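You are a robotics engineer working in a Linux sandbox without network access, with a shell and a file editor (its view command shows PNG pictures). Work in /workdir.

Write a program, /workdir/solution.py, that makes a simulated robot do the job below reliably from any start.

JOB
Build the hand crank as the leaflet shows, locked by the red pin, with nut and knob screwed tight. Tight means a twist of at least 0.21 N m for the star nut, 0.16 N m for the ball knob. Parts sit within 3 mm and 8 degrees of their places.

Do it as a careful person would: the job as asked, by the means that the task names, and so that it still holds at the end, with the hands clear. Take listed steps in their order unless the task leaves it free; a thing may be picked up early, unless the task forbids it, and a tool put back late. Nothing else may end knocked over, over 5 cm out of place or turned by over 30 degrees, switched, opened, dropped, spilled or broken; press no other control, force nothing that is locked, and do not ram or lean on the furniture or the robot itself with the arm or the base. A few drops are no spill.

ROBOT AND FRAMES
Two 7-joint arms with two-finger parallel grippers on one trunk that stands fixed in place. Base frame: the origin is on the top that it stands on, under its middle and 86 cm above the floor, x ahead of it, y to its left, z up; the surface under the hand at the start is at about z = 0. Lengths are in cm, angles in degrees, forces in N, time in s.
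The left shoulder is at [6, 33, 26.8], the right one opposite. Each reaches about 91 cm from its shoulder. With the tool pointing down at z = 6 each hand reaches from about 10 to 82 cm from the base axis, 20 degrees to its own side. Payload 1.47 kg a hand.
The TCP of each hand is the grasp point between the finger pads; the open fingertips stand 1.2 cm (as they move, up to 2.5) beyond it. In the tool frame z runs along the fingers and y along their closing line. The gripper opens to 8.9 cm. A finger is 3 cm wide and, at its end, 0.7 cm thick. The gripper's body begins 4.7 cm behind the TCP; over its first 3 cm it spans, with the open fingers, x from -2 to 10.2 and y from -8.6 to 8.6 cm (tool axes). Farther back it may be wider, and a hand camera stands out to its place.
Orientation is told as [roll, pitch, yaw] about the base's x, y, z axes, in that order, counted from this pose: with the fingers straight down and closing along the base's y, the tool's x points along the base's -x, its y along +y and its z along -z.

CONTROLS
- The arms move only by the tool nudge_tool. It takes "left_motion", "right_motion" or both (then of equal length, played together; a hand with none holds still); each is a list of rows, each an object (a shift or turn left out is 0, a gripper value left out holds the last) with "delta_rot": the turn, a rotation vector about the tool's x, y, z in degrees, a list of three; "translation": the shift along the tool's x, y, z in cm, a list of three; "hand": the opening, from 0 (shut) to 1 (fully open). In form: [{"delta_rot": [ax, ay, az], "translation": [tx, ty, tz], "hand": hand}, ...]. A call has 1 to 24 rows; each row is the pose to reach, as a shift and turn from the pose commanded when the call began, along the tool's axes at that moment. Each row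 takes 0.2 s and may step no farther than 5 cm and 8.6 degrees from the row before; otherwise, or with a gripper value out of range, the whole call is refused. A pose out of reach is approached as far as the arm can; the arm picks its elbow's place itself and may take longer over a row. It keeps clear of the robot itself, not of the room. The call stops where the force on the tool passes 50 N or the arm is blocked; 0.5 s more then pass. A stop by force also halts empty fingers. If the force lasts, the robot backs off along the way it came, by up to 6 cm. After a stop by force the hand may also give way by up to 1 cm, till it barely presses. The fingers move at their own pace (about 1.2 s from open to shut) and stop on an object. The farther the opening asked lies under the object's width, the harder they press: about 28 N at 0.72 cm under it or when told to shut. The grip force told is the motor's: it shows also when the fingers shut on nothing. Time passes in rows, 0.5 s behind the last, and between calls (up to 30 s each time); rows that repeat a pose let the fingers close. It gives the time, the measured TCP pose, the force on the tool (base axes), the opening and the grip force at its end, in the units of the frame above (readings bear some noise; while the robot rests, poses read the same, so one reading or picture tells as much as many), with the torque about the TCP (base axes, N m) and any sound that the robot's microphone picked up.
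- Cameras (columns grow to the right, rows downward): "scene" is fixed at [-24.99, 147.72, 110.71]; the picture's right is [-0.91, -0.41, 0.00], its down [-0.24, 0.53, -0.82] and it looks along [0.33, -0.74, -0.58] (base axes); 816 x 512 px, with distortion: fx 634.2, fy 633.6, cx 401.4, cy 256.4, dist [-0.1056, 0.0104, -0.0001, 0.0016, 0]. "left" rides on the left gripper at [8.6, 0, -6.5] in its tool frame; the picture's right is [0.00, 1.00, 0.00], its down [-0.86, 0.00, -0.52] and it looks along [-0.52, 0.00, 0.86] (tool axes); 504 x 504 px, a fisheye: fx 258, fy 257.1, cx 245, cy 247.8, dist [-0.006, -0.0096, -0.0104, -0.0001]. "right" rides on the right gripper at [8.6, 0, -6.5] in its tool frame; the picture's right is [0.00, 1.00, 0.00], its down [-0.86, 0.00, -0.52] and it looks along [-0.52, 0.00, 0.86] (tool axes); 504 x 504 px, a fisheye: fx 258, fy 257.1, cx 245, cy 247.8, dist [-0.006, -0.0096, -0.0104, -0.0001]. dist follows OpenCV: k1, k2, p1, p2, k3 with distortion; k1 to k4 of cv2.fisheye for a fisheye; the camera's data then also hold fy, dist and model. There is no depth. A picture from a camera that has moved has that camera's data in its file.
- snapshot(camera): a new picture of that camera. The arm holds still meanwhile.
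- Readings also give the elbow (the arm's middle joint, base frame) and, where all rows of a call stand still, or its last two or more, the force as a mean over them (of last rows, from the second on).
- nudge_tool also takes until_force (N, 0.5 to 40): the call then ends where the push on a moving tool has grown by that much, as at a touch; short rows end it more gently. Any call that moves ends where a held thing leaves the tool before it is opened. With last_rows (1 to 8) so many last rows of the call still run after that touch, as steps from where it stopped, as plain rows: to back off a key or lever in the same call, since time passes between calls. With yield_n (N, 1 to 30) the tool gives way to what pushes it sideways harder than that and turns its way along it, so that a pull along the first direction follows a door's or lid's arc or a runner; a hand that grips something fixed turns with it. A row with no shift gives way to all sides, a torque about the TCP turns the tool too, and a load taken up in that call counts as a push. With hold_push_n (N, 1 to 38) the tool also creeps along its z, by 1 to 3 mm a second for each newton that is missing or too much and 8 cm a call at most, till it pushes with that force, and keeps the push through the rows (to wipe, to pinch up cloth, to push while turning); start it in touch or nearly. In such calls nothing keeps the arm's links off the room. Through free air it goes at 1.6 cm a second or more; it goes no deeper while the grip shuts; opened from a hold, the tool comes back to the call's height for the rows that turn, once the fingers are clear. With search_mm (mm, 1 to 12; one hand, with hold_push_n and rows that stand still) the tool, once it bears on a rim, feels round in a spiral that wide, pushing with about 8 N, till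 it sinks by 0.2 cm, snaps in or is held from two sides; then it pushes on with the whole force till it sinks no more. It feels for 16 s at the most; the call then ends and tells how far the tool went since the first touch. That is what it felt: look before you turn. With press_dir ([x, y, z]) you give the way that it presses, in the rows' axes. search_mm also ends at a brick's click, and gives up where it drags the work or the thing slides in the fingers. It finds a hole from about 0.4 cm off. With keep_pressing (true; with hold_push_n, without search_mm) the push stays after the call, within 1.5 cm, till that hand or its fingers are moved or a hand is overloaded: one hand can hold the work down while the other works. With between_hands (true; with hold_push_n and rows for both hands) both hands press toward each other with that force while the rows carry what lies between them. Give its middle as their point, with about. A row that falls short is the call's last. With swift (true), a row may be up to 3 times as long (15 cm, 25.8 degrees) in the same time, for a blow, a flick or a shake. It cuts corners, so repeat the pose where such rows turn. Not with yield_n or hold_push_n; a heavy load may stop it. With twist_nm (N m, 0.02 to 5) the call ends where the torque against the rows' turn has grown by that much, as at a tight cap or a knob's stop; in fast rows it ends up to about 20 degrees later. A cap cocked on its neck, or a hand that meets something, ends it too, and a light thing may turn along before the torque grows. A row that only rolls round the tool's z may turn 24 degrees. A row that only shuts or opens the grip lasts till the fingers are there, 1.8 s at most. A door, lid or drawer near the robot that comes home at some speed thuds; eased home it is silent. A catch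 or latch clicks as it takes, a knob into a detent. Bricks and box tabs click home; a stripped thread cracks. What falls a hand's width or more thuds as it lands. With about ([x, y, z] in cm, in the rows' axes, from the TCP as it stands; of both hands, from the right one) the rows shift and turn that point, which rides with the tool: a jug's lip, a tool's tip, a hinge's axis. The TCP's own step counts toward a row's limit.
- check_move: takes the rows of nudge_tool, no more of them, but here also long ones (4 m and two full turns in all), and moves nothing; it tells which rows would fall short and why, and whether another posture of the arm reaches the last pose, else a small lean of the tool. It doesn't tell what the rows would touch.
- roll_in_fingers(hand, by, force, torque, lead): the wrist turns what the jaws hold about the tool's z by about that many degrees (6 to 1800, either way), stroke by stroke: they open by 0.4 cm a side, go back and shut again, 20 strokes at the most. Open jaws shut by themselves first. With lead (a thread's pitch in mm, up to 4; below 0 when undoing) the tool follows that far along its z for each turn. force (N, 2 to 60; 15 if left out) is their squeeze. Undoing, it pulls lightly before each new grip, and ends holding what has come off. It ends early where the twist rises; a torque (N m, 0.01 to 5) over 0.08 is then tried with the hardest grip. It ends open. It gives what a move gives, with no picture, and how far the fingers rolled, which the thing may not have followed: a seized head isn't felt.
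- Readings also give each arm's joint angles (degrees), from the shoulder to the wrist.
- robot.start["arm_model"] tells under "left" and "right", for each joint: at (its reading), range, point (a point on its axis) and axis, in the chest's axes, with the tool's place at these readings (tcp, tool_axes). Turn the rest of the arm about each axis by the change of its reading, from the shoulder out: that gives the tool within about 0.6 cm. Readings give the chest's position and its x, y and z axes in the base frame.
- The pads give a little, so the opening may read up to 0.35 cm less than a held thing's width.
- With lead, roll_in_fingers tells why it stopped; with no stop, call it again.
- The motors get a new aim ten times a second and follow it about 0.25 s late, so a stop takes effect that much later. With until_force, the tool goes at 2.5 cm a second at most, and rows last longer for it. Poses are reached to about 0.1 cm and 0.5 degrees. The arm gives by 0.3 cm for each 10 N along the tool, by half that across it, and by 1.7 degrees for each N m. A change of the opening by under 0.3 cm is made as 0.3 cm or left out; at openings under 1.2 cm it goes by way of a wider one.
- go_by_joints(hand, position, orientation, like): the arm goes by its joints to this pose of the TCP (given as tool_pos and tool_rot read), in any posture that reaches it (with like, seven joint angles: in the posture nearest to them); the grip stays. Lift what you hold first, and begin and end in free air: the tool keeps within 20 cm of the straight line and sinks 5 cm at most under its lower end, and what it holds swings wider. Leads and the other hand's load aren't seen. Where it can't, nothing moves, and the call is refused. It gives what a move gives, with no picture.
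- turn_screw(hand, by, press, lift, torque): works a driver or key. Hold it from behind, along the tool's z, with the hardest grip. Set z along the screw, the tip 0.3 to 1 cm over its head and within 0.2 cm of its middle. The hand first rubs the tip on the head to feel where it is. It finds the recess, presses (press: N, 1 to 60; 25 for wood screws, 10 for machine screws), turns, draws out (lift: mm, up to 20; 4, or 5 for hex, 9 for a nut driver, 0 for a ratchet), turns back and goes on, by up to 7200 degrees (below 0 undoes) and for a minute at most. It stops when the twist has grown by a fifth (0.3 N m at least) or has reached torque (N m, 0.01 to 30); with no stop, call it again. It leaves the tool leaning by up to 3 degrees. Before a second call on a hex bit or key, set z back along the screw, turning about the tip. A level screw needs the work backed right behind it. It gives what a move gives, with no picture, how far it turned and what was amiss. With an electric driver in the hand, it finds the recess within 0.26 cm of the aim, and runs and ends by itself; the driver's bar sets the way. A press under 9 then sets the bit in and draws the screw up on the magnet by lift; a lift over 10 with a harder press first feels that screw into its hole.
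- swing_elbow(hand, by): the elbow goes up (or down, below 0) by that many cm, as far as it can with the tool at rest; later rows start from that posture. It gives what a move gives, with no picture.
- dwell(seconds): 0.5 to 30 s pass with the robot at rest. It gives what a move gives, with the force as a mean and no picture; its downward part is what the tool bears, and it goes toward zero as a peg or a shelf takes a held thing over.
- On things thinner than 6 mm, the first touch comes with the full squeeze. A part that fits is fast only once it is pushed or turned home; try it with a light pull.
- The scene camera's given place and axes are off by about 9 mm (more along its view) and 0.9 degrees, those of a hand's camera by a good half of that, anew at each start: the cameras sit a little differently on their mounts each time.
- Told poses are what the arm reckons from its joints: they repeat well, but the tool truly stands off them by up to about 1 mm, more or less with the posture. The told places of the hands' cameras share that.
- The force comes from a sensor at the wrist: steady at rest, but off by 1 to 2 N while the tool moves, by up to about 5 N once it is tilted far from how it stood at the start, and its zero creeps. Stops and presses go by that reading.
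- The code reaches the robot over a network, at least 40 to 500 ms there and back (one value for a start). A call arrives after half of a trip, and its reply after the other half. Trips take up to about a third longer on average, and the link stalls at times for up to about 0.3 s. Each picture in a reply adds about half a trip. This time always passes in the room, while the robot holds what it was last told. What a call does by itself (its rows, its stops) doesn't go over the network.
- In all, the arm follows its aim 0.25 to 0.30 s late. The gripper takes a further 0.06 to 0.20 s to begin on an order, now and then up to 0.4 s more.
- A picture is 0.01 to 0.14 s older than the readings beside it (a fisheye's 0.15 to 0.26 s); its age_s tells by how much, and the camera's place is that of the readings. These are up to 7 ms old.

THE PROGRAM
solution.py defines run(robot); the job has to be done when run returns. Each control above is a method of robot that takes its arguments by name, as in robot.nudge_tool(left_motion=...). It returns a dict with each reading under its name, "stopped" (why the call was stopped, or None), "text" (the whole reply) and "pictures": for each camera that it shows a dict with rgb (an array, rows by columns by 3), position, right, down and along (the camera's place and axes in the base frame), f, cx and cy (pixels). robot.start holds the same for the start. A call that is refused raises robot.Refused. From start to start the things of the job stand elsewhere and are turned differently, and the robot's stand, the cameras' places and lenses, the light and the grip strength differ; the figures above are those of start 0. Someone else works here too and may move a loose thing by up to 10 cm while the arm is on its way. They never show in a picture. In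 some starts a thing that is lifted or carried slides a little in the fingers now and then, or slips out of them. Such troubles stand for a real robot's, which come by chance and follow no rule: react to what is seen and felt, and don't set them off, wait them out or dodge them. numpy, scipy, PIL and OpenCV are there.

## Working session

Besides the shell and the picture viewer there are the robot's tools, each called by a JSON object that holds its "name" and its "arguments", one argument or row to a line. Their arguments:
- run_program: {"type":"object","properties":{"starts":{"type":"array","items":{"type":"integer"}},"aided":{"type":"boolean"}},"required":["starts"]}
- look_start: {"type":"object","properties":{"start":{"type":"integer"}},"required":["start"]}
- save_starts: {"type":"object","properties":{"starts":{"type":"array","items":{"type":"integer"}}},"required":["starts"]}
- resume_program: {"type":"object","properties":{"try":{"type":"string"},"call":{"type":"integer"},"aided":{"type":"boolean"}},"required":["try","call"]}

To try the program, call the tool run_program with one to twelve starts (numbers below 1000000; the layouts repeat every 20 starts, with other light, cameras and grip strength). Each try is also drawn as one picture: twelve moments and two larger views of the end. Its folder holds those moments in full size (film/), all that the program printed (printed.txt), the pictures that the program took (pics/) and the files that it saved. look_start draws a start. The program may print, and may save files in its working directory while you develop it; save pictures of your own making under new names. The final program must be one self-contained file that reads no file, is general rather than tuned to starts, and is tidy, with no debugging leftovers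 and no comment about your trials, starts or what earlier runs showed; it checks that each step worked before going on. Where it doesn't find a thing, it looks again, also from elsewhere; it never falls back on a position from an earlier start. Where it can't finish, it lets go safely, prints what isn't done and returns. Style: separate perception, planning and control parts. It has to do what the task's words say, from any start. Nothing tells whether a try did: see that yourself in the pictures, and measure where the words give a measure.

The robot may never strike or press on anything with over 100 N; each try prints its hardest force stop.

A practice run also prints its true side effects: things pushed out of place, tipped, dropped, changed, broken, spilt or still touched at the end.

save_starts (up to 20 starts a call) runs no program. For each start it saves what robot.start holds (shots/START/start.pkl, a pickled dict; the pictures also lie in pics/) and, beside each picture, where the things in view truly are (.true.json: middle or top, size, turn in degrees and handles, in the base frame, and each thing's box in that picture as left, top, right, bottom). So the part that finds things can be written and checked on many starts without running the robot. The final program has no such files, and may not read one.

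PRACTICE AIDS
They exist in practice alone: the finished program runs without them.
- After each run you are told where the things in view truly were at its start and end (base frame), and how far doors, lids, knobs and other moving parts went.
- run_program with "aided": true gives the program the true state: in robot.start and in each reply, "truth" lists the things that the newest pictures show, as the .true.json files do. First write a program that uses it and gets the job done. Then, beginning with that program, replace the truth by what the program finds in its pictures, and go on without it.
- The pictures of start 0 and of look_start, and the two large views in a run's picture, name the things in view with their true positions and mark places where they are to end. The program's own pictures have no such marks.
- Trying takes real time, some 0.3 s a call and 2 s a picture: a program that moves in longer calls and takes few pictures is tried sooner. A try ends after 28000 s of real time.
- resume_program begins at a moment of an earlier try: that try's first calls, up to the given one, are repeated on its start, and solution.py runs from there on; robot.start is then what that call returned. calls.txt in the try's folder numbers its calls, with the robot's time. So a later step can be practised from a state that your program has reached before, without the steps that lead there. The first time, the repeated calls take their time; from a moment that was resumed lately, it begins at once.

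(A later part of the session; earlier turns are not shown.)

View /workdir/v/m_scene_0.png

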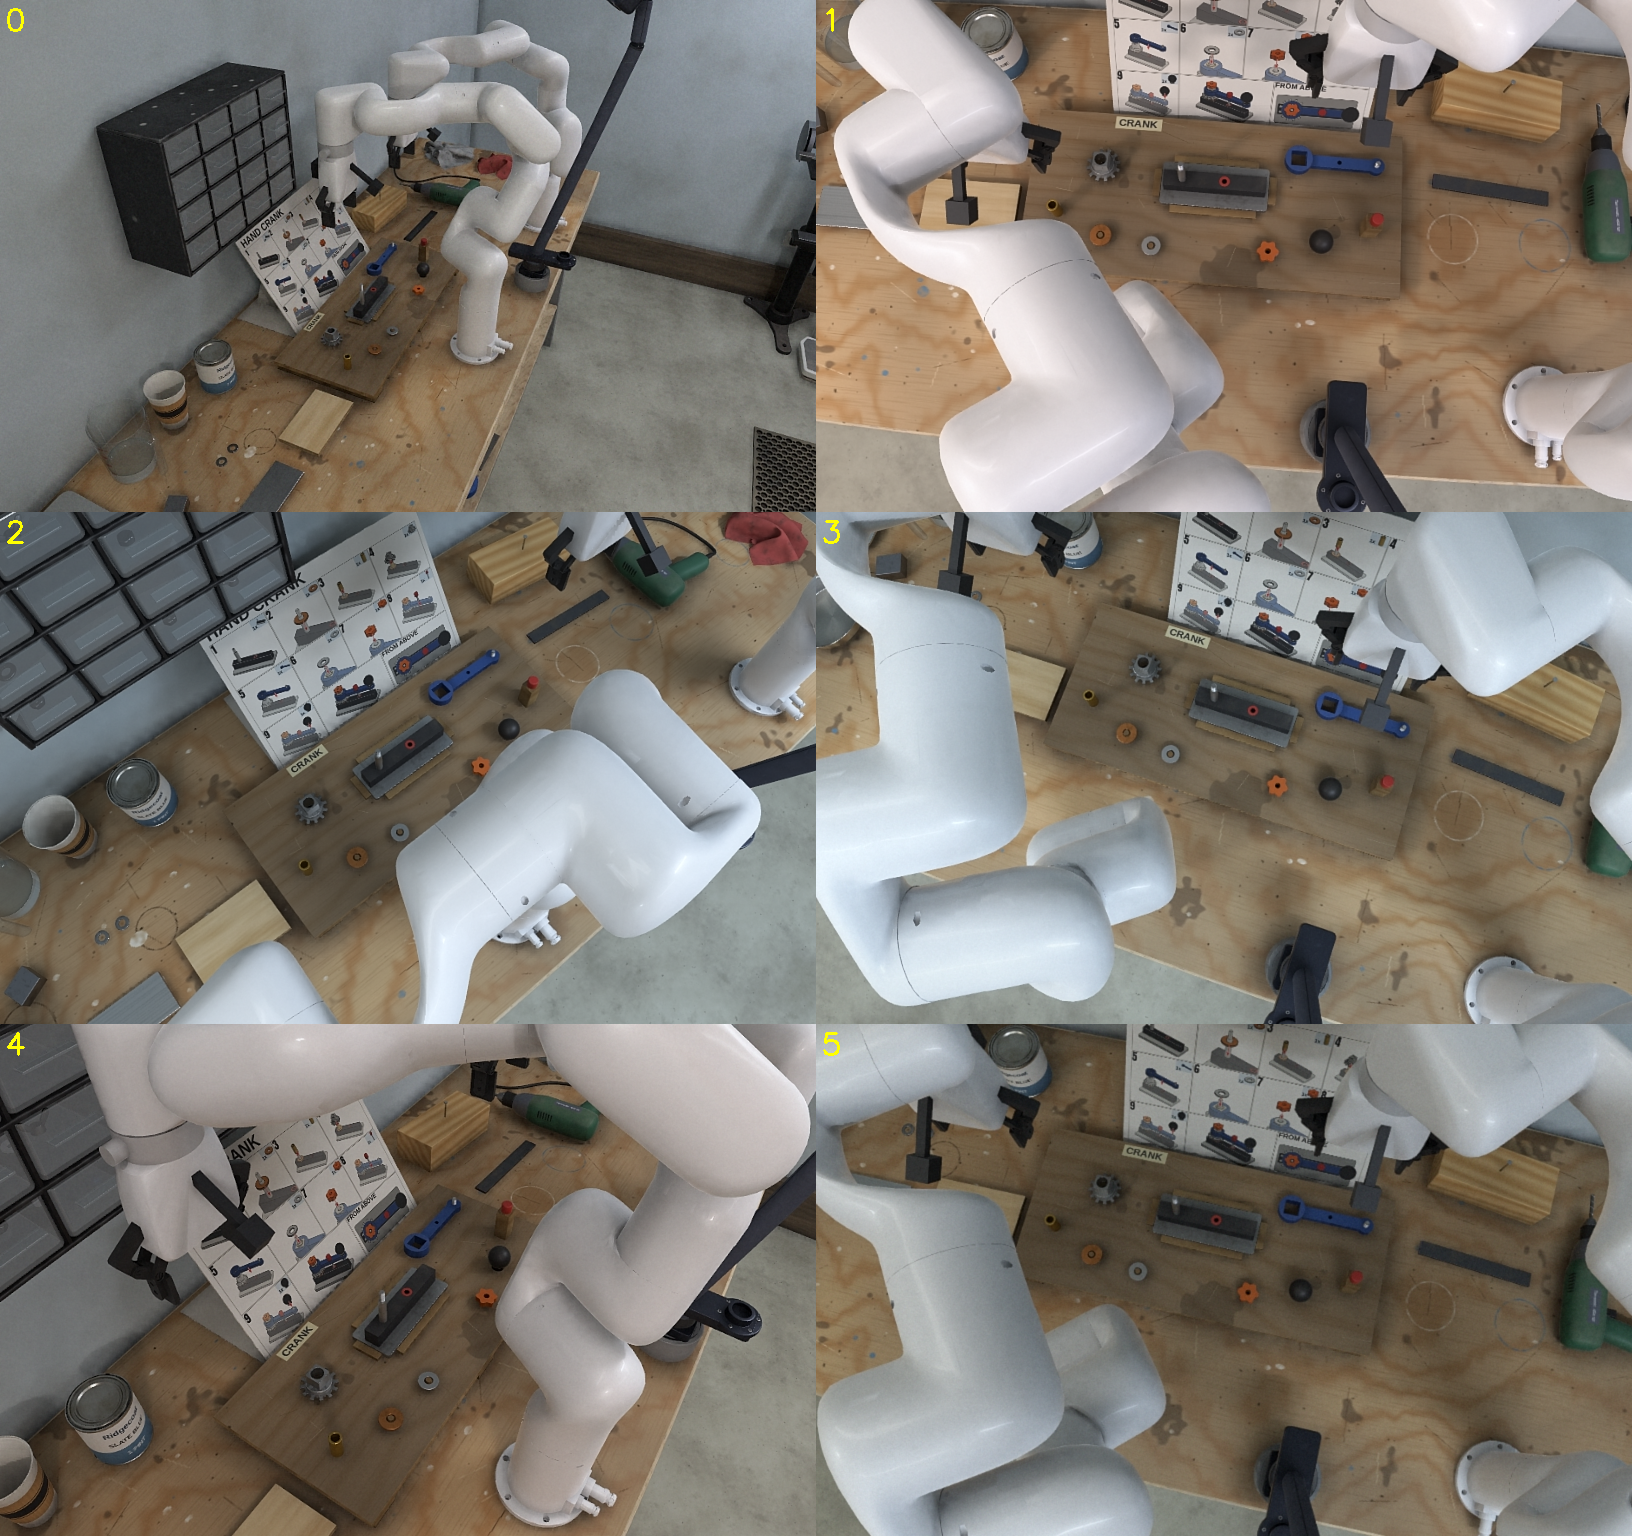

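View /workdir/v/m_left_0.png

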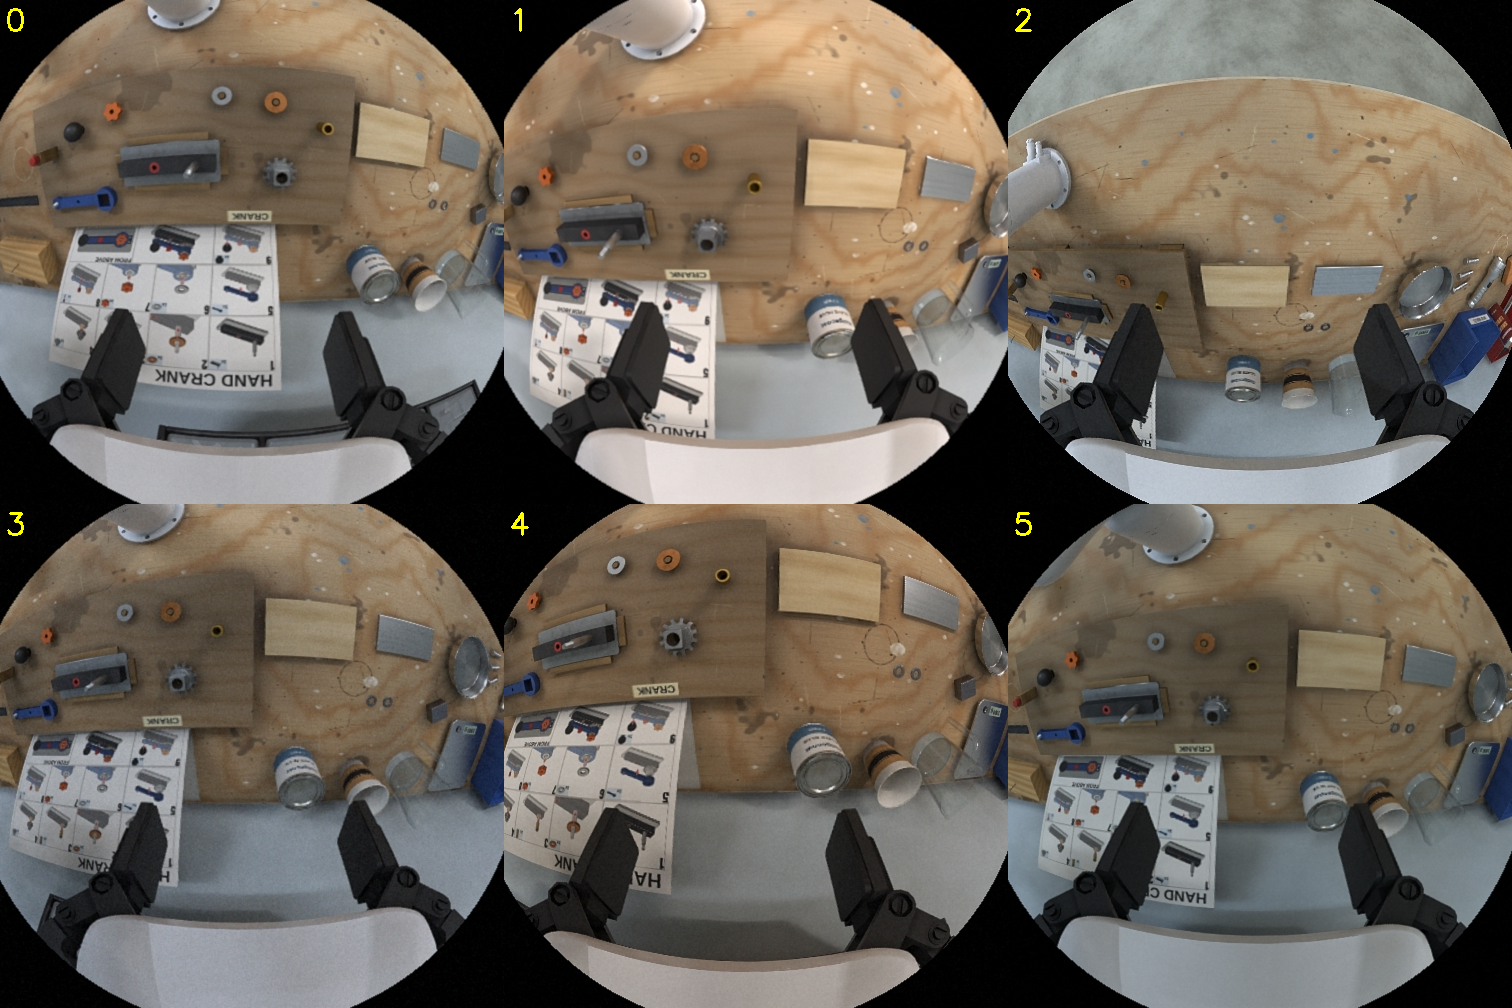

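View /workdir/v/m_right_0.png

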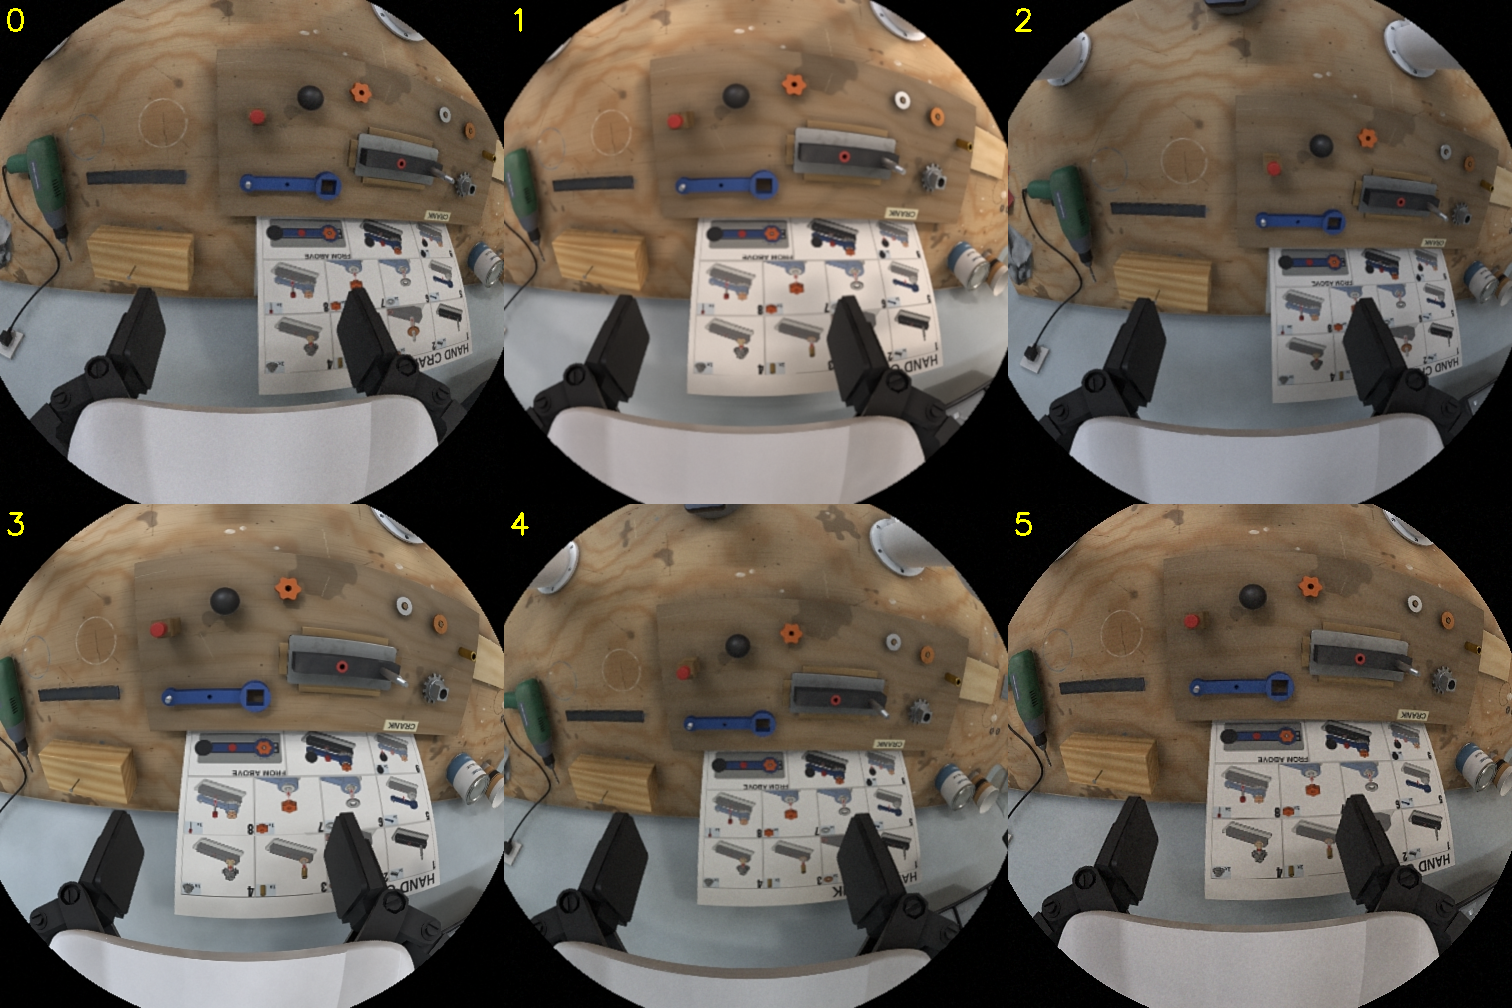

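```bash
cd /workdir; mkdir -p dev; cat > dev/lib0.py <<'E'
import numpy as np, cv2, pickle, math
from scipy.spatial.transform import Rotation as Rot
R0=np.diag([-1.,1,-1])
def rpy(r,p,y): return Rot.from_euler('xyz',[r,p,y],degrees=True).as_matrix()@R0
class H:
    def __init__(s,robot,side,st):
        s.r=robot;s.side=side;s.st=st
        s.cp,s.cR=s.pose()
    def pose(s):
        d=s.st['last']
        return np.array(d[s.side+'_tool_pos'],float),rpy(*d[s.side+'_tool_rot'])
    def rd(s,k): return s.st['last'][s.side+'_'+k]
    def rows(s,p,R,step=4.0,ang=8.0,hand=None):
        t=s.cR.T@(np.array(p,float)-s.cp); rv=Rot.from_matrix(s.cR.T@R).as_rotvec(degrees=True)
        n=max(1,math.ceil(np.linalg.norm(t)/step),math.ceil(np.linalg.norm(rv)/ang))
        return t,rv,n
    def move(s,p,R=None,step=4.0,ang=8.0,hand=None,hold=0,**kw):
        R=s.cR if R is None else R
        while True:
            t,rv,n=s.rows(p,R,step,ang)
            m=min(n,24-hold)
            rows=[{'translation':(t*(i+1)/n).tolist(),'delta_rot':(rv*(i+1)/n).tolist()} for i in range(m)]
            if m==n: rows+= [dict(rows[-1]) for _ in range(hold)]
            if hand is not None:
                for r in rows: r['hand']=hand
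            d=s.r.nudge_tool(**{s.side+'_motion':rows},**kw)
            s.st['last']=d
            if d['stopped']:
                print('STOP',d['stopped']); s.cp,s.cR=s.pose(); return d
            s.cp=s.cp+s.cR@(t*m/n); s.cR=s.cR@Rot.from_rotvec(rv*m/n,degrees=True).as_matrix()
            if m==n: return d
    def show(s,tag=''):
        d=s.st['last']
        print(tag,'t',d['clock'],'cmd',np.round(s.cp,2),*[(k,s.rd(k)) for k in ['tool_pos','tool_rot','contact_force','wrist_torque','finger_gap','grasp_force','joint angles']])
    def snap(s,name,cam=None):
        cam=cam or s.side
        d=s.r.snapshot(camera=cam)
        p=dict(d['pictures'][cam]); p['read']={k:v for k,v in s.st['last'].items() if k not in('pictures','text')}
        p['truth']=d.get('truth')
        pickle.dump(p,open(name+'.pkl','wb'))
        return d
def setup(robot):
    st={'last':robot.start}
    return H(robot,'left',st),H(robot,'right',st)
def truth(d):
    return {t['name']:t for t in d['truth']}
E
cat > dev/e1.py <<'E'
def run(robot):
    L,R=setup(robot)
    print(robot.start.keys()); print(type(robot.start['truth']))
    # start 1
    d=R.move([36,-25,30],rpy(0,0,0)); print(d['text']); print(d.keys(), d['pictures'].keys())
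    L.move([36,30,30],rpy(0,0,0)); L.show()
    k=0
    for z,x in ((24,53),(17,49),(13,45)):
        for y in (33,23,13,3):
            L.move([x-2,y,z+1],rpy(0,-20,0),hold=1); L.show()
            d=L.snap(f'leaf{k}'); k+=1
    print(d['text'],d.keys())
E
cat dev/lib0.py dev/e1.py > solution.py
```

```text
(no output)
```

{"name": "run_program", "arguments": {
  "starts": [1],
  "aided": true
}}

```text
start 1: the program ran to its end; ended at 28 s after 26 calls; force stops 0; side effects: none; picture: runs/002_start1/film.png
truly, at the start (base frame, cm): bronze thrust washer middle [26.8, 38.0, 4.3], turned -90.0 degrees; brass bushing middle [30.3, 45.5, 5.2], turned -90.0 degrees; chain sprocket middle [38.3, 39.0, 5.1], turned -90.0 degrees; crank arm middle [41.8, 2.2, 4.5], turned -90.0 degrees; steel top washer middle [25.8, 30.0, 4.2], turned -90.0 degrees; lock pin middle [31.3, -3.5, 6.9], turned -90.0 degrees; star nut middle [26.3, 12.0, 4.1], turned -90.0 degrees; ball knob middle [28.3, 4.0, 5.3], turned -90.0 degrees; nut middle [58.4, 41.8, 37.6], turned 102.0 degrees; wing nut middle [58.4, 32.0, 38.1], turned 102.0 degrees; plywood sample middle [30.0, 61.0, 0.6], turned 90.0 degrees; bottom third sixteen-drawer parts cabinet drawer middle [61.3, 40.2, 38.9], slid to 0.0 (shut 0.0, open 12.5); bottom right sixteen-drawer parts cabinet drawer middle [61.3, 30.5, 38.9], slid to 0.0 (shut 0.0, open 12.5); crank mount middle [36.3, 21.0, 8.1], turned -90.0 degrees; crank leaflet middle [58.0, 18.0, 13.0], turned -90.0 degrees; crank parts board middle [34.3, 21.0, 4.3], turned -90.0 degrees
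truly, at the end (base frame, cm): bronze thrust washer middle [26.8, 38.0, 4.3], turned -90.0 degrees; brass bushing middle [30.3, 45.5, 5.2], turned -90.0 degrees; chain sprocket middle [38.3, 39.0, 5.1], turned -90.0 degrees; crank arm middle [41.8, 2.2, 4.5], turned -90.0 degrees; steel top washer middle [25.8, 30.0, 4.2], turned -90.0 degrees; lock pin middle [31.3, -3.5, 6.9], turned -90.0 degrees; star nut middle [26.3, 12.0, 4.1], turned -90.0 degrees; ball knob middle [28.3, 4.0, 5.3], turned -90.0 degrees; crank mount middle [36.3, 21.0, 8.1], turned -90.0 degrees; crank leaflet middle [58.0, 18.0, 13.0], turned -90.0 degrees; crank parts board middle [34.3, 21.0, 4.3], turned -90.0 degrees; nail middle [56.0, -25.0, 8.1], slid to 0.0 (shut 0.0, open 3.6); burred steel strip middle [41.0, -25.0, 0.3], turned 86.0 degrees; block with a started nail middle [56.0, -25.0, 3.2], turned 83.0 degrees; corded drill middle [39.1, -50.1, 3.1], turned 180.0 degrees; drill chuck middle [50.6, -43.5, 3.1], turned to 0.0 degrees (shut 0.0, open 360.0)
truly, parts that move: bottom third sixteen-drawer parts cabinet drawer slides from 0 (shut) to 125 (open) mm: 0 at the start, 0 to 0 on the way, 0 at the end; bottom right sixteen-drawer parts cabinet drawer slides from 0 (shut) to 125 (open) mm: 0 at the start, 0 to 0 on the way, 0 at the end; nail slides from 0 (shut) to 36 (open) mm: 0 at the start, 0 to 0 on the way, 0 at the end; drill chuck turns from 0 (shut) to 360 (open) degrees: 0 at the start, 0 to 0 on the way, 0 at the end
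97, 24.97]) ('tool_rot', [0.2, -19.9, -0.2]) ('contact_force', [0.4, -0.2, -0.4]) ('wrist_torque', [0.03, 0.02, 0.01]) ('finger_gap', 8.89) ('grasp_force', 0.1) ('joint angles', [-68.5, -66.8, 75.1, 111.8, 64.4, 74.3, 175.3])
 t 14.4 cmd [47. 33. 18.] ('tool_pos', [46.98, 33.02, 18.03]) ('tool_rot', [0.0, -20.0, -0.1]) ('contact_force', [0.3, -0.2, -0.5]) ('wrist_torque', [0.03, 0.01, 0.02]) ('finger_gap', 8.89) ('grasp_force', 0.1) ('joint angles', [-74.5, -57.9, 67.4, 146.4, 69.5, 60.7, 131.5])
 t 16.1 cmd [47. 23. 18.] ('tool_pos', [46.97, 22.96, 18.01]) ('tool_rot', [0.2, -20.0, -0.2]) ('contact_force', [0.2, -0.1, -0.9]) ('wrist_torque', [0.02, -0.03, 0.0]) ('finger_gap', 8.89) ('grasp_force', 0.1) ('joint angles', [-64.2, -64.6, 70.8, 143.5, 70.7, 63.1, 147.0])
 t 17.8 cmd [47. 13. 18.] ('tool_pos', [46.99, 12.93, 17.96]) ('tool_rot', [0.2, -20.0, -0.2]) ('contact_force', [0.5, -0.4, -0.9]) ('wrist_torque', [0.07, 0.01, 0.02]) ('finger_gap', 8.89) ('grasp_force', 0.1) ('joint angles', [-57.9, -63.0, 76.2, 136.1, 67.2, 60.4, 163.3])
 t 19.3 cmd [47.  3. 18.] ('tool_pos', [46.96, 4.62, 17.98]) ('tool_rot', [0.2, -20.0, -0.1]) ('contact_force', [0.2, -0.3, -0.5]) ('wrist_torque', [0.04, 0.0, 0.01]) ('finger_gap', 8.89) ('grasp_force', 0.1) ('joint angles', [-57.7, -62.3, 81.7, 126.6, 64.3, 60.0, 175.6])
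 t 22.1 cmd [43. 33. 14.] ('tool_pos', [42.96, 34.68, 14.0]) ('tool_rot', [0.0, -20.0, -0.1]) ('contact_force', [0.3, -0.5, -1.0]) ('wrist_torque', [0.08, -0.02, 0.02]) ('finger_gap', 8.89) ('grasp_force', 0.0) ('joint angles', [-65.7, -50.4, 66.0, 156.6, 69.9, 48.7, 128.4])
 t 23.8 cmd [43. 23. 14.] ('tool_pos', [42.91, 24.62, 13.97]) ('tool_rot', [0.1, -20.0, -0.1]) ('contact_force', [-0.1, 0.2, -0.9]) ('wrist_torque', [-0.02, -0.07, -0.01]) ('finger_gap', 8.89) ('grasp_force', 0.1) ('joint angles', [-54.0, -57.8, 71.5, 154.4, 71.2, 51.3, 146.1])
 t 25.5 cmd [43. 13. 14.] ('tool_pos', [42.94, 14.63, 13.95]) ('tool_rot', [0.2, -20.0, -0.2]) ('contact_force', [0.3, 0.0, -0.9]) ('wrist_torque', [0.01, -0.02, 0.0]) ('finger_gap', 8.89) ('grasp_force', 0.2) ('joint angles', [-49.2, -62.0, 78.2, 146.5, 70.8, 53.8, 162.3])
 t 27.2 cmd [43.  3. 14.] ('tool_pos', [42.99, 4.63, 13.97]) ('tool_rot', [0.2, -20.0, -0.1]) ('contact_force', [0.4, -0.2, -0.6]) ('wrist_torque', [0.03, 0.02, 0.02]) ('finger_gap', 8.89) ('grasp_force', 0.1) ('joint angles', [-50.5, -68.4, 83.5, 134.2, 71.5, 59.7, 175.3])
taken dict_keys(['stopped', 'text', 'taken', 'truth', 'pictures'])
```

```bash
cd /workdir; ls runs/* | head -50; head -c 3500 runs/002_start1/printed.txt; cat runs/002_start1/calls.txt | head -30
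```

```text
calls.txt
film
film.png
leaf0.pkl
leaf1.pkl
leaf10.pkl
leaf11.pkl
leaf2.pkl
leaf3.pkl
leaf4.pkl
leaf5.pkl
leaf6.pkl
leaf7.pkl
leaf8.pkl
leaf9.pkl
pics
printed.txt
solution.py
dict_keys(['stopped', 'text', 'clock', 'left_tool_pos', 'left_tool_rot', 'left_contact_force', 'left_wrist_torque', 'left_finger_gap', 'left_grasp_force', 'left_joint angles', 'left_elbow', 'right_tool_pos', 'right_tool_rot', 'right_contact_force', 'right_wrist_torque', 'right_finger_gap', 'right_grasp_force', 'right_joint angles', 'right_elbow', 'chest position', 'chest axes', 'truth', 'pictures', 'arm_model'])
<class 'list'>
clock: 2.4
left_tool_pos: [29.31, 45.5, 30.2]
left_tool_rot: [0.0, 0.0, 0.0]
left_contact_force: [-0.1, 0.1, 0.0]
left_wrist_torque: [-0.01, -0.02, 0.0]
left_finger_gap: 8.89
left_grasp_force: 0.1
left_joint angles: [-44.4, -44.1, 11.2, 140.6, 7.9, 83.0, 142.7]
left_elbow: [-5.19, 20.6, 51.41]
right_tool_pos: [35.99, -25.02, 29.97]
right_tool_rot: [0.1, -0.1, 0.0]
right_contact_force: [-0.1, 0.3, 0.0]
right_wrist_torque: [-0.03, -0.01, 0.01]
right_finger_gap: 8.89
right_grasp_force: 0.1
right_joint angles: [31.8, -34.4, -13.0, 135.2, -7.4, 78.5, -157.5]
right_elbow: [-3.9, -40.5, 53.92]
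right joints allow a turn about the tool's z of: [360.0, -90.0]
chest position: [-0.01, 0.0, 26.8]
chest axes: [[1.0, -0.0001, 0.0], [0.0001, 1.0, 0.0], [0.0, 0.0, 1.0]]
dict_keys(['stopped', 'text', 'clock', 'left_tool_pos', 'left_tool_rot', 'left_contact_force', 'left_wrist_torque', 'left_finger_gap', 'left_grasp_force', 'left_joint angles', 'left_elbow', 'right_tool_pos', 'right_tool_rot', 'right_contact_force', 'right_wrist_torque', 'right_finger_gap', 'right_grasp_force', 'right_joint angles', 'right_elbow', "right joints allow a turn about the tool's z of", 'chest position', 'chest axes', 'truth', 'pictures']) dict_keys([])
 t 4.2 cmd [36. 30. 30.] ('tool_pos', [35.98, 29.95, 30.01]) ('tool_rot', [0.0, 0.0, 0.0]) ('contact_force', [0.2, 0.0, 0.3]) ('wrist_torque', [0.0, 0.02, -0.01]) ('finger_gap', 8.89) ('grasp_force', 0.0) ('joint angles', [-37.9, -43.0, 31.3, 135.4, 20.8, 83.7, 163.6])
 t 6.1 cmd [51. 33. 25.] ('tool_pos', [50.96, 32.93, 25.04]) ('tool_rot', [0.1, -19.9, -0.1]) ('contact_force', [0.2, -0.3, -0.6]) ('wrist_torque', [0.05, -0.02, 0.02]) ('finger_gap', 8.89) ('grasp_force', 0.1) ('joint angles', [-44.3, -24.1, 41.4, 137.4, 24.6, 43.1, 161.6])
 t 8.0 cmd [51. 23. 25.] ('tool_pos', [50.95, 22.94, 24.96]) ('tool_rot', [0.2, -20.0, -0.2]) ('contact_force', [0.7, 0.0, -0.7]) ('wrist_torque', [-0.01, 0.05, 0.0]) ('finger_gap', 8.89) ('grasp_force', 0.1) ('joint angles', [-48.6, -29.9, 57.4, 134.5, 30.8, 45.6, 170.7])
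 t 9.7 cmd [51. 13. 25.] ('tool_pos', [50.95, 12.96, 24.99]) ('tool_rot', [0.1, -20.0, -0.1]) ('contact_force', [0.2, -0.2, -0.7]) ('wrist_torque', [0.03, -0.03, 0.02]) ('finger_gap', 8.89) ('grasp_force', 0.1) ('joint angles', [-59.4, -44.1, 73.2, 125.6, 45.8, 55.4, 173.1])
 t 11.6 cmd [51.  3. 25.] ('tool_pos', [50.94, 2.97, 24.97]) ('tool_rot', [0.2, -19.9, -0.2]) ('contact_force', [0.4, -0.2, -0.4]) ('wrist_torque', [0.03, 0.02, 0.01]) ('finger_gap', 8.89) ('grasp_force', 0.1) ('joint angles', [-68.5, -66.8, 75.1, 111.8, 64.4, 74.3, 175.3])
 t 14.4 cmd [47. 33. 18.] ('tool_pos', [46.98, 33.02, 18.03]) ('tool_rot', [0.0, -20.0, -0.1]) ('contact_force', [0.3, -0.2, -0.5]) ('wrist_torque', [0.03, 0.01, 0.02]) ('finger_gap', 8.89) ('grasp_force', 0.1) ('joint angles', [-74.5, -57.9, 67.4, 146.4, 69.5, 60.7, 131.5])
 t 16.1 cmd [47. 23. 18.] ('tool_pos', [46.97, 22.96, 18.01]) ('tool_rot', [0.2, -20.0, -0.2]) ('contact_force', [0.2, -0.1, -0.9]) ('wrist_torque', [0.02, -0.03, 0.0]) ('finger_gap', 8.89) 1 2.4 s nudge_tool
2 4.2 s nudge_tool
3 6.1 s nudge_tool
4 6.5 s snapshot
5 8.0 s nudge_tool
6 8.2 s snapshot
7 9.7 s nudge_tool
8 9.9 s snapshot
9 11.6 s nudge_tool
10 11.8 s snapshot
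11 14.4 s nudge_tool
12 14.5 s snapshot
13 16.1 s nudge_tool
14 16.2 s snapshot
15 17.8 s nudge_tool
16 17.9 s snapshot
17 19.3 s nudge_tool
18 19.5 s snapshot
19 22.1 s nudge_tool
20 22.2 s snapshot
21 23.8 s nudge_tool
22 23.9 s snapshot
23 25.5 s nudge_tool
24 25.6 s snapshot
25 27.2 s nudge_tool
26 27.4 s snapshot
```

```bash
cd /workdir; cat > dev/vw.py <<'E'
import pickle,numpy as np,cv2
from PIL import Image
def load(p): return pickle.load(open(p,'rb'))
def project(cam,P):
    P=np.asarray(P,float); d=P-np.array(cam['position'])
    x=d@np.array(cam['right']);y=d@np.array(cam['down']);z=d@np.array(cam['along'])
    k=cam['dist']
    if cam['model']=='fisheye':
        r=np.hypot(x,y)+1e-12; th=np.arctan2(r,z); t2=th*th
        s=th*(1+t2*(k[0]+t2*(k[1]+t2*(k[2]+t2*k[3]))))/r
        return np.stack([cam['cx']+cam['f']*x*s,cam['cy']+cam['fy']*y*s],-1)
    x=x/z;y=y/z;r2=x*x+y*y;s=1+r2*(k[0]+r2*(k[1]+r2*k[4]))
    return np.stack([cam['cx']+cam['f']*(x*s+2*k[2]*x*y+k[3]*(r2+2*x*x)),cam['cy']+cam['fy']*(y*s+k[2]*(r2+2*y*y)+2*k[3]*x*y)],-1)
def plane(cam,c,u,v,w,h,res):
    a=(np.arange(int(w*res))+.5)/res-w/2;b=(np.arange(int(h*res))+.5)/res-h/2
    P=np.array(c)+a[None,:,None]*np.array(u)+b[:,None,None]*np.array(v)
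    q=project(cam,P).astype(np.float32)
    return cv2.remap(cam['rgb'],q[...,0],q[...,1],cv2.INTER_CUBIC)
def grid(ims,n,path):
    ims=list(ims)
    while len(ims)%n: ims.append(ims[0]*0)
    Image.fromarray(np.vstack([np.hstack(ims[i:i+n]) for i in range(0,len(ims),n)])).save(path)
E
cd dev; python3 -c "
from vw import *
c=[load(f'../runs/002_start1/leaf{k}.pkl') for k in range(12)]
grid([np.rot90(x['rgb'],2) for x in c],4,'../v/a.png')
"
```

```text
(no output)
```

View /workdir/v/a.png

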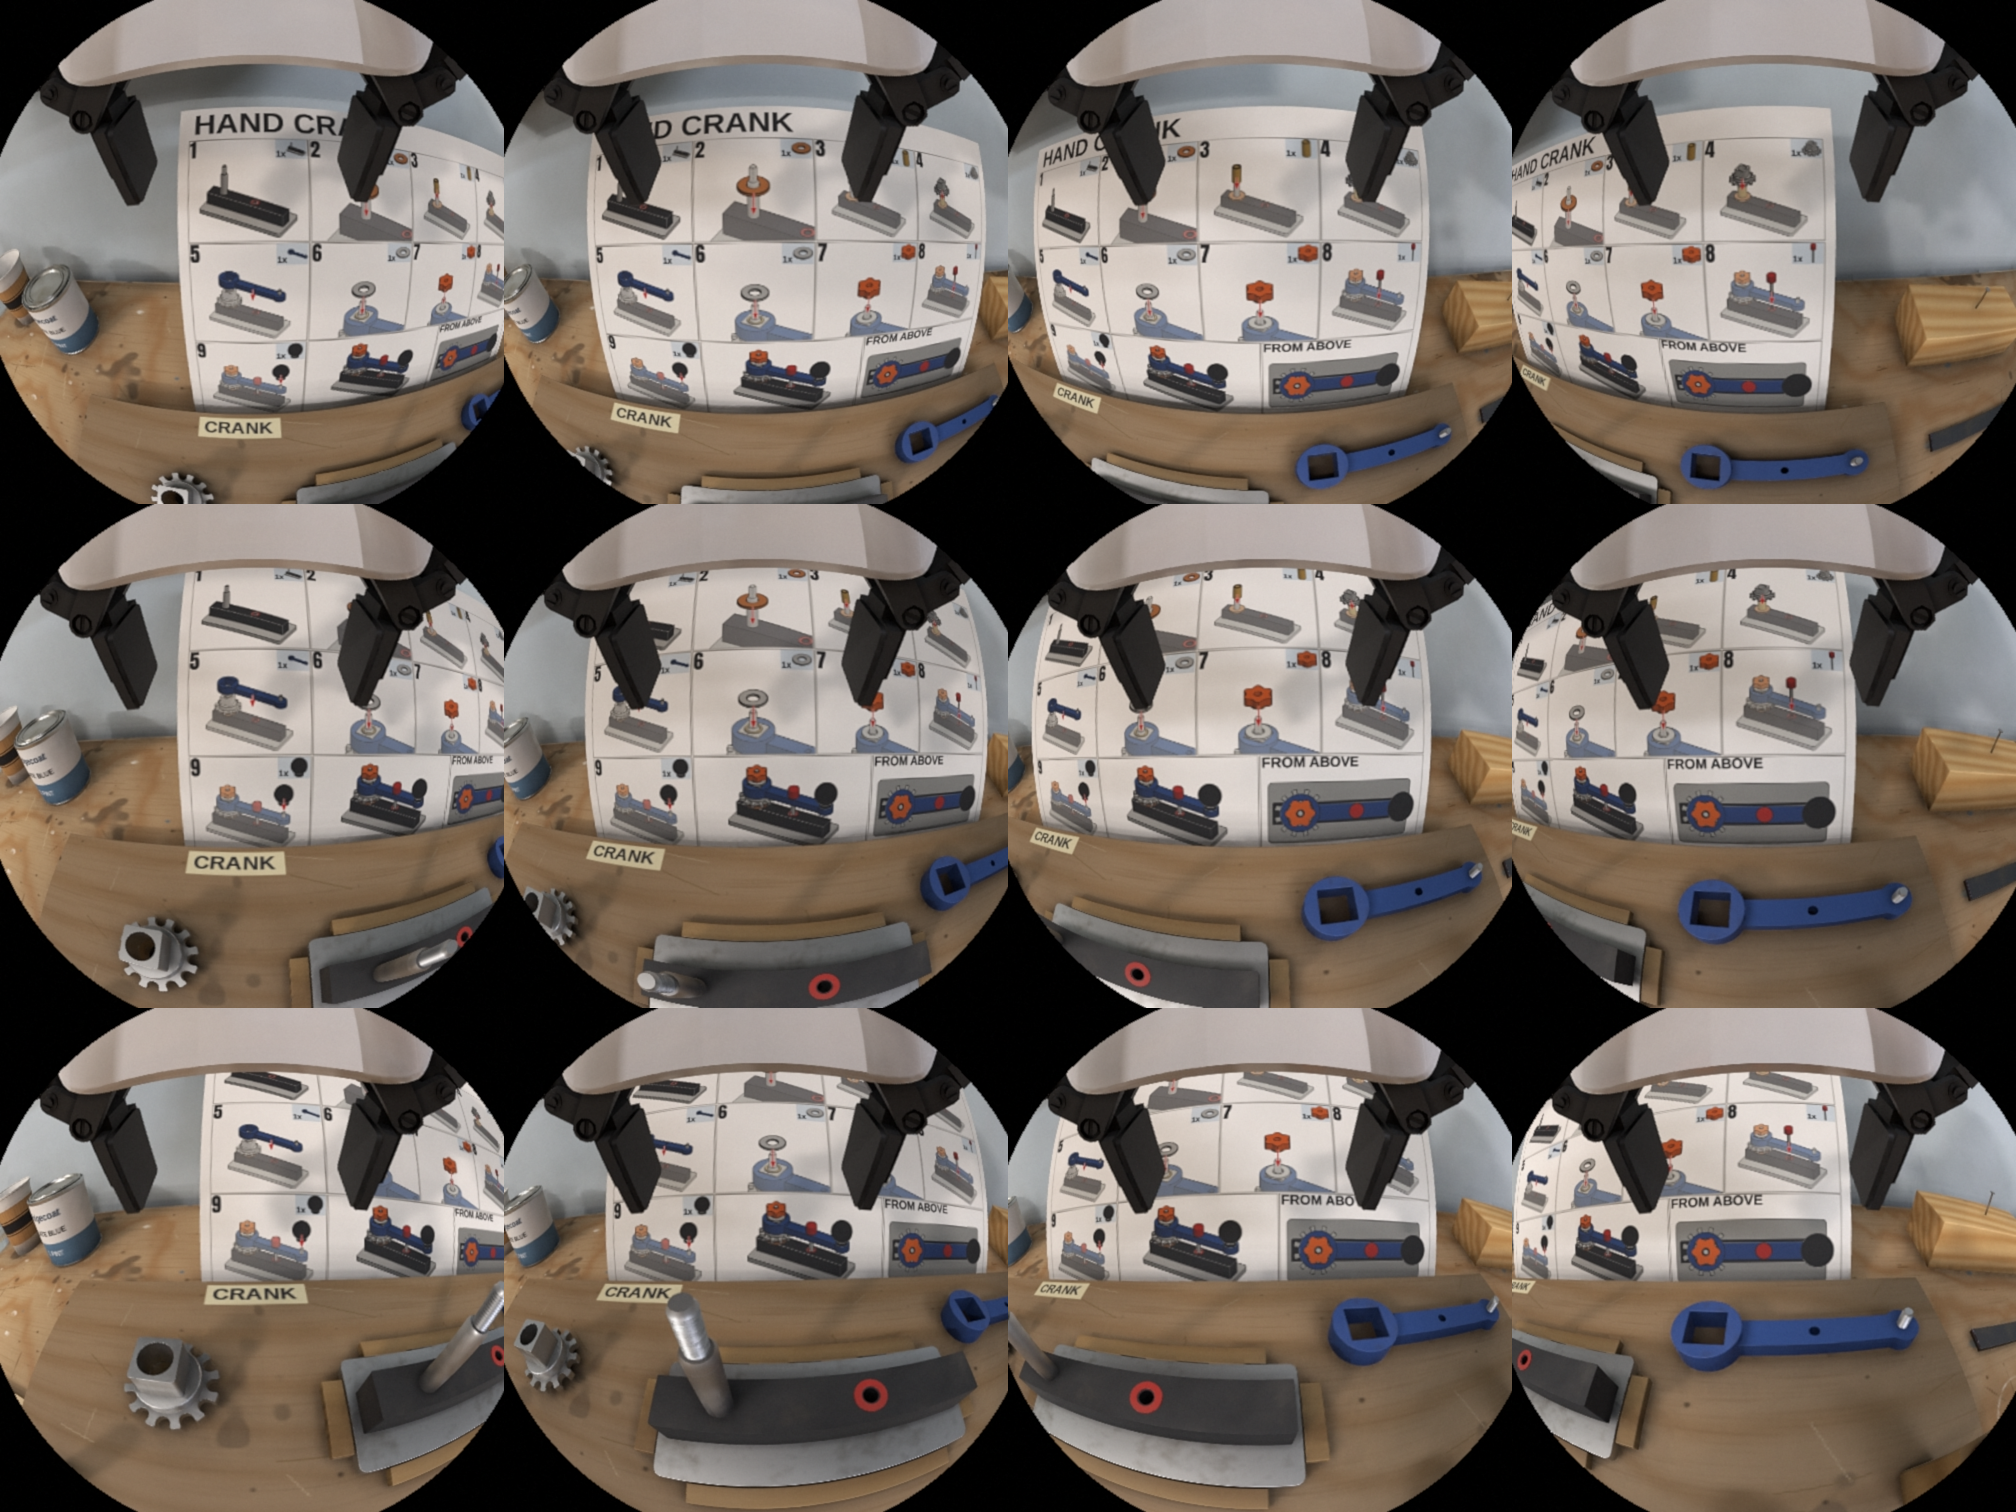

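```bash
cd /workdir/dev; python3 -c "
from vw import *
c=[load(f'../runs/002_start1/leaf{k}.pkl') for k in range(12)]
v=np.array([-np.sin(np.radians(32)),0,-np.cos(np.radians(32))])
def cell(k,y,s): return plane(c[k],np.array([57,y,13.])+s*v,[0,-1,0],v,14,11,45)
grid([cell(0,33,-7),cell(1,23,-7),cell(2,13,-7),cell(3,3,-7),cell(4,33,1),cell(5,23,1),cell(6,13,1),cell(7,3,1),cell(8,33,9),cell(9,20,9),cell(11,5,9)],3,'../v/a.png')
"
```

```text
(no output)
```

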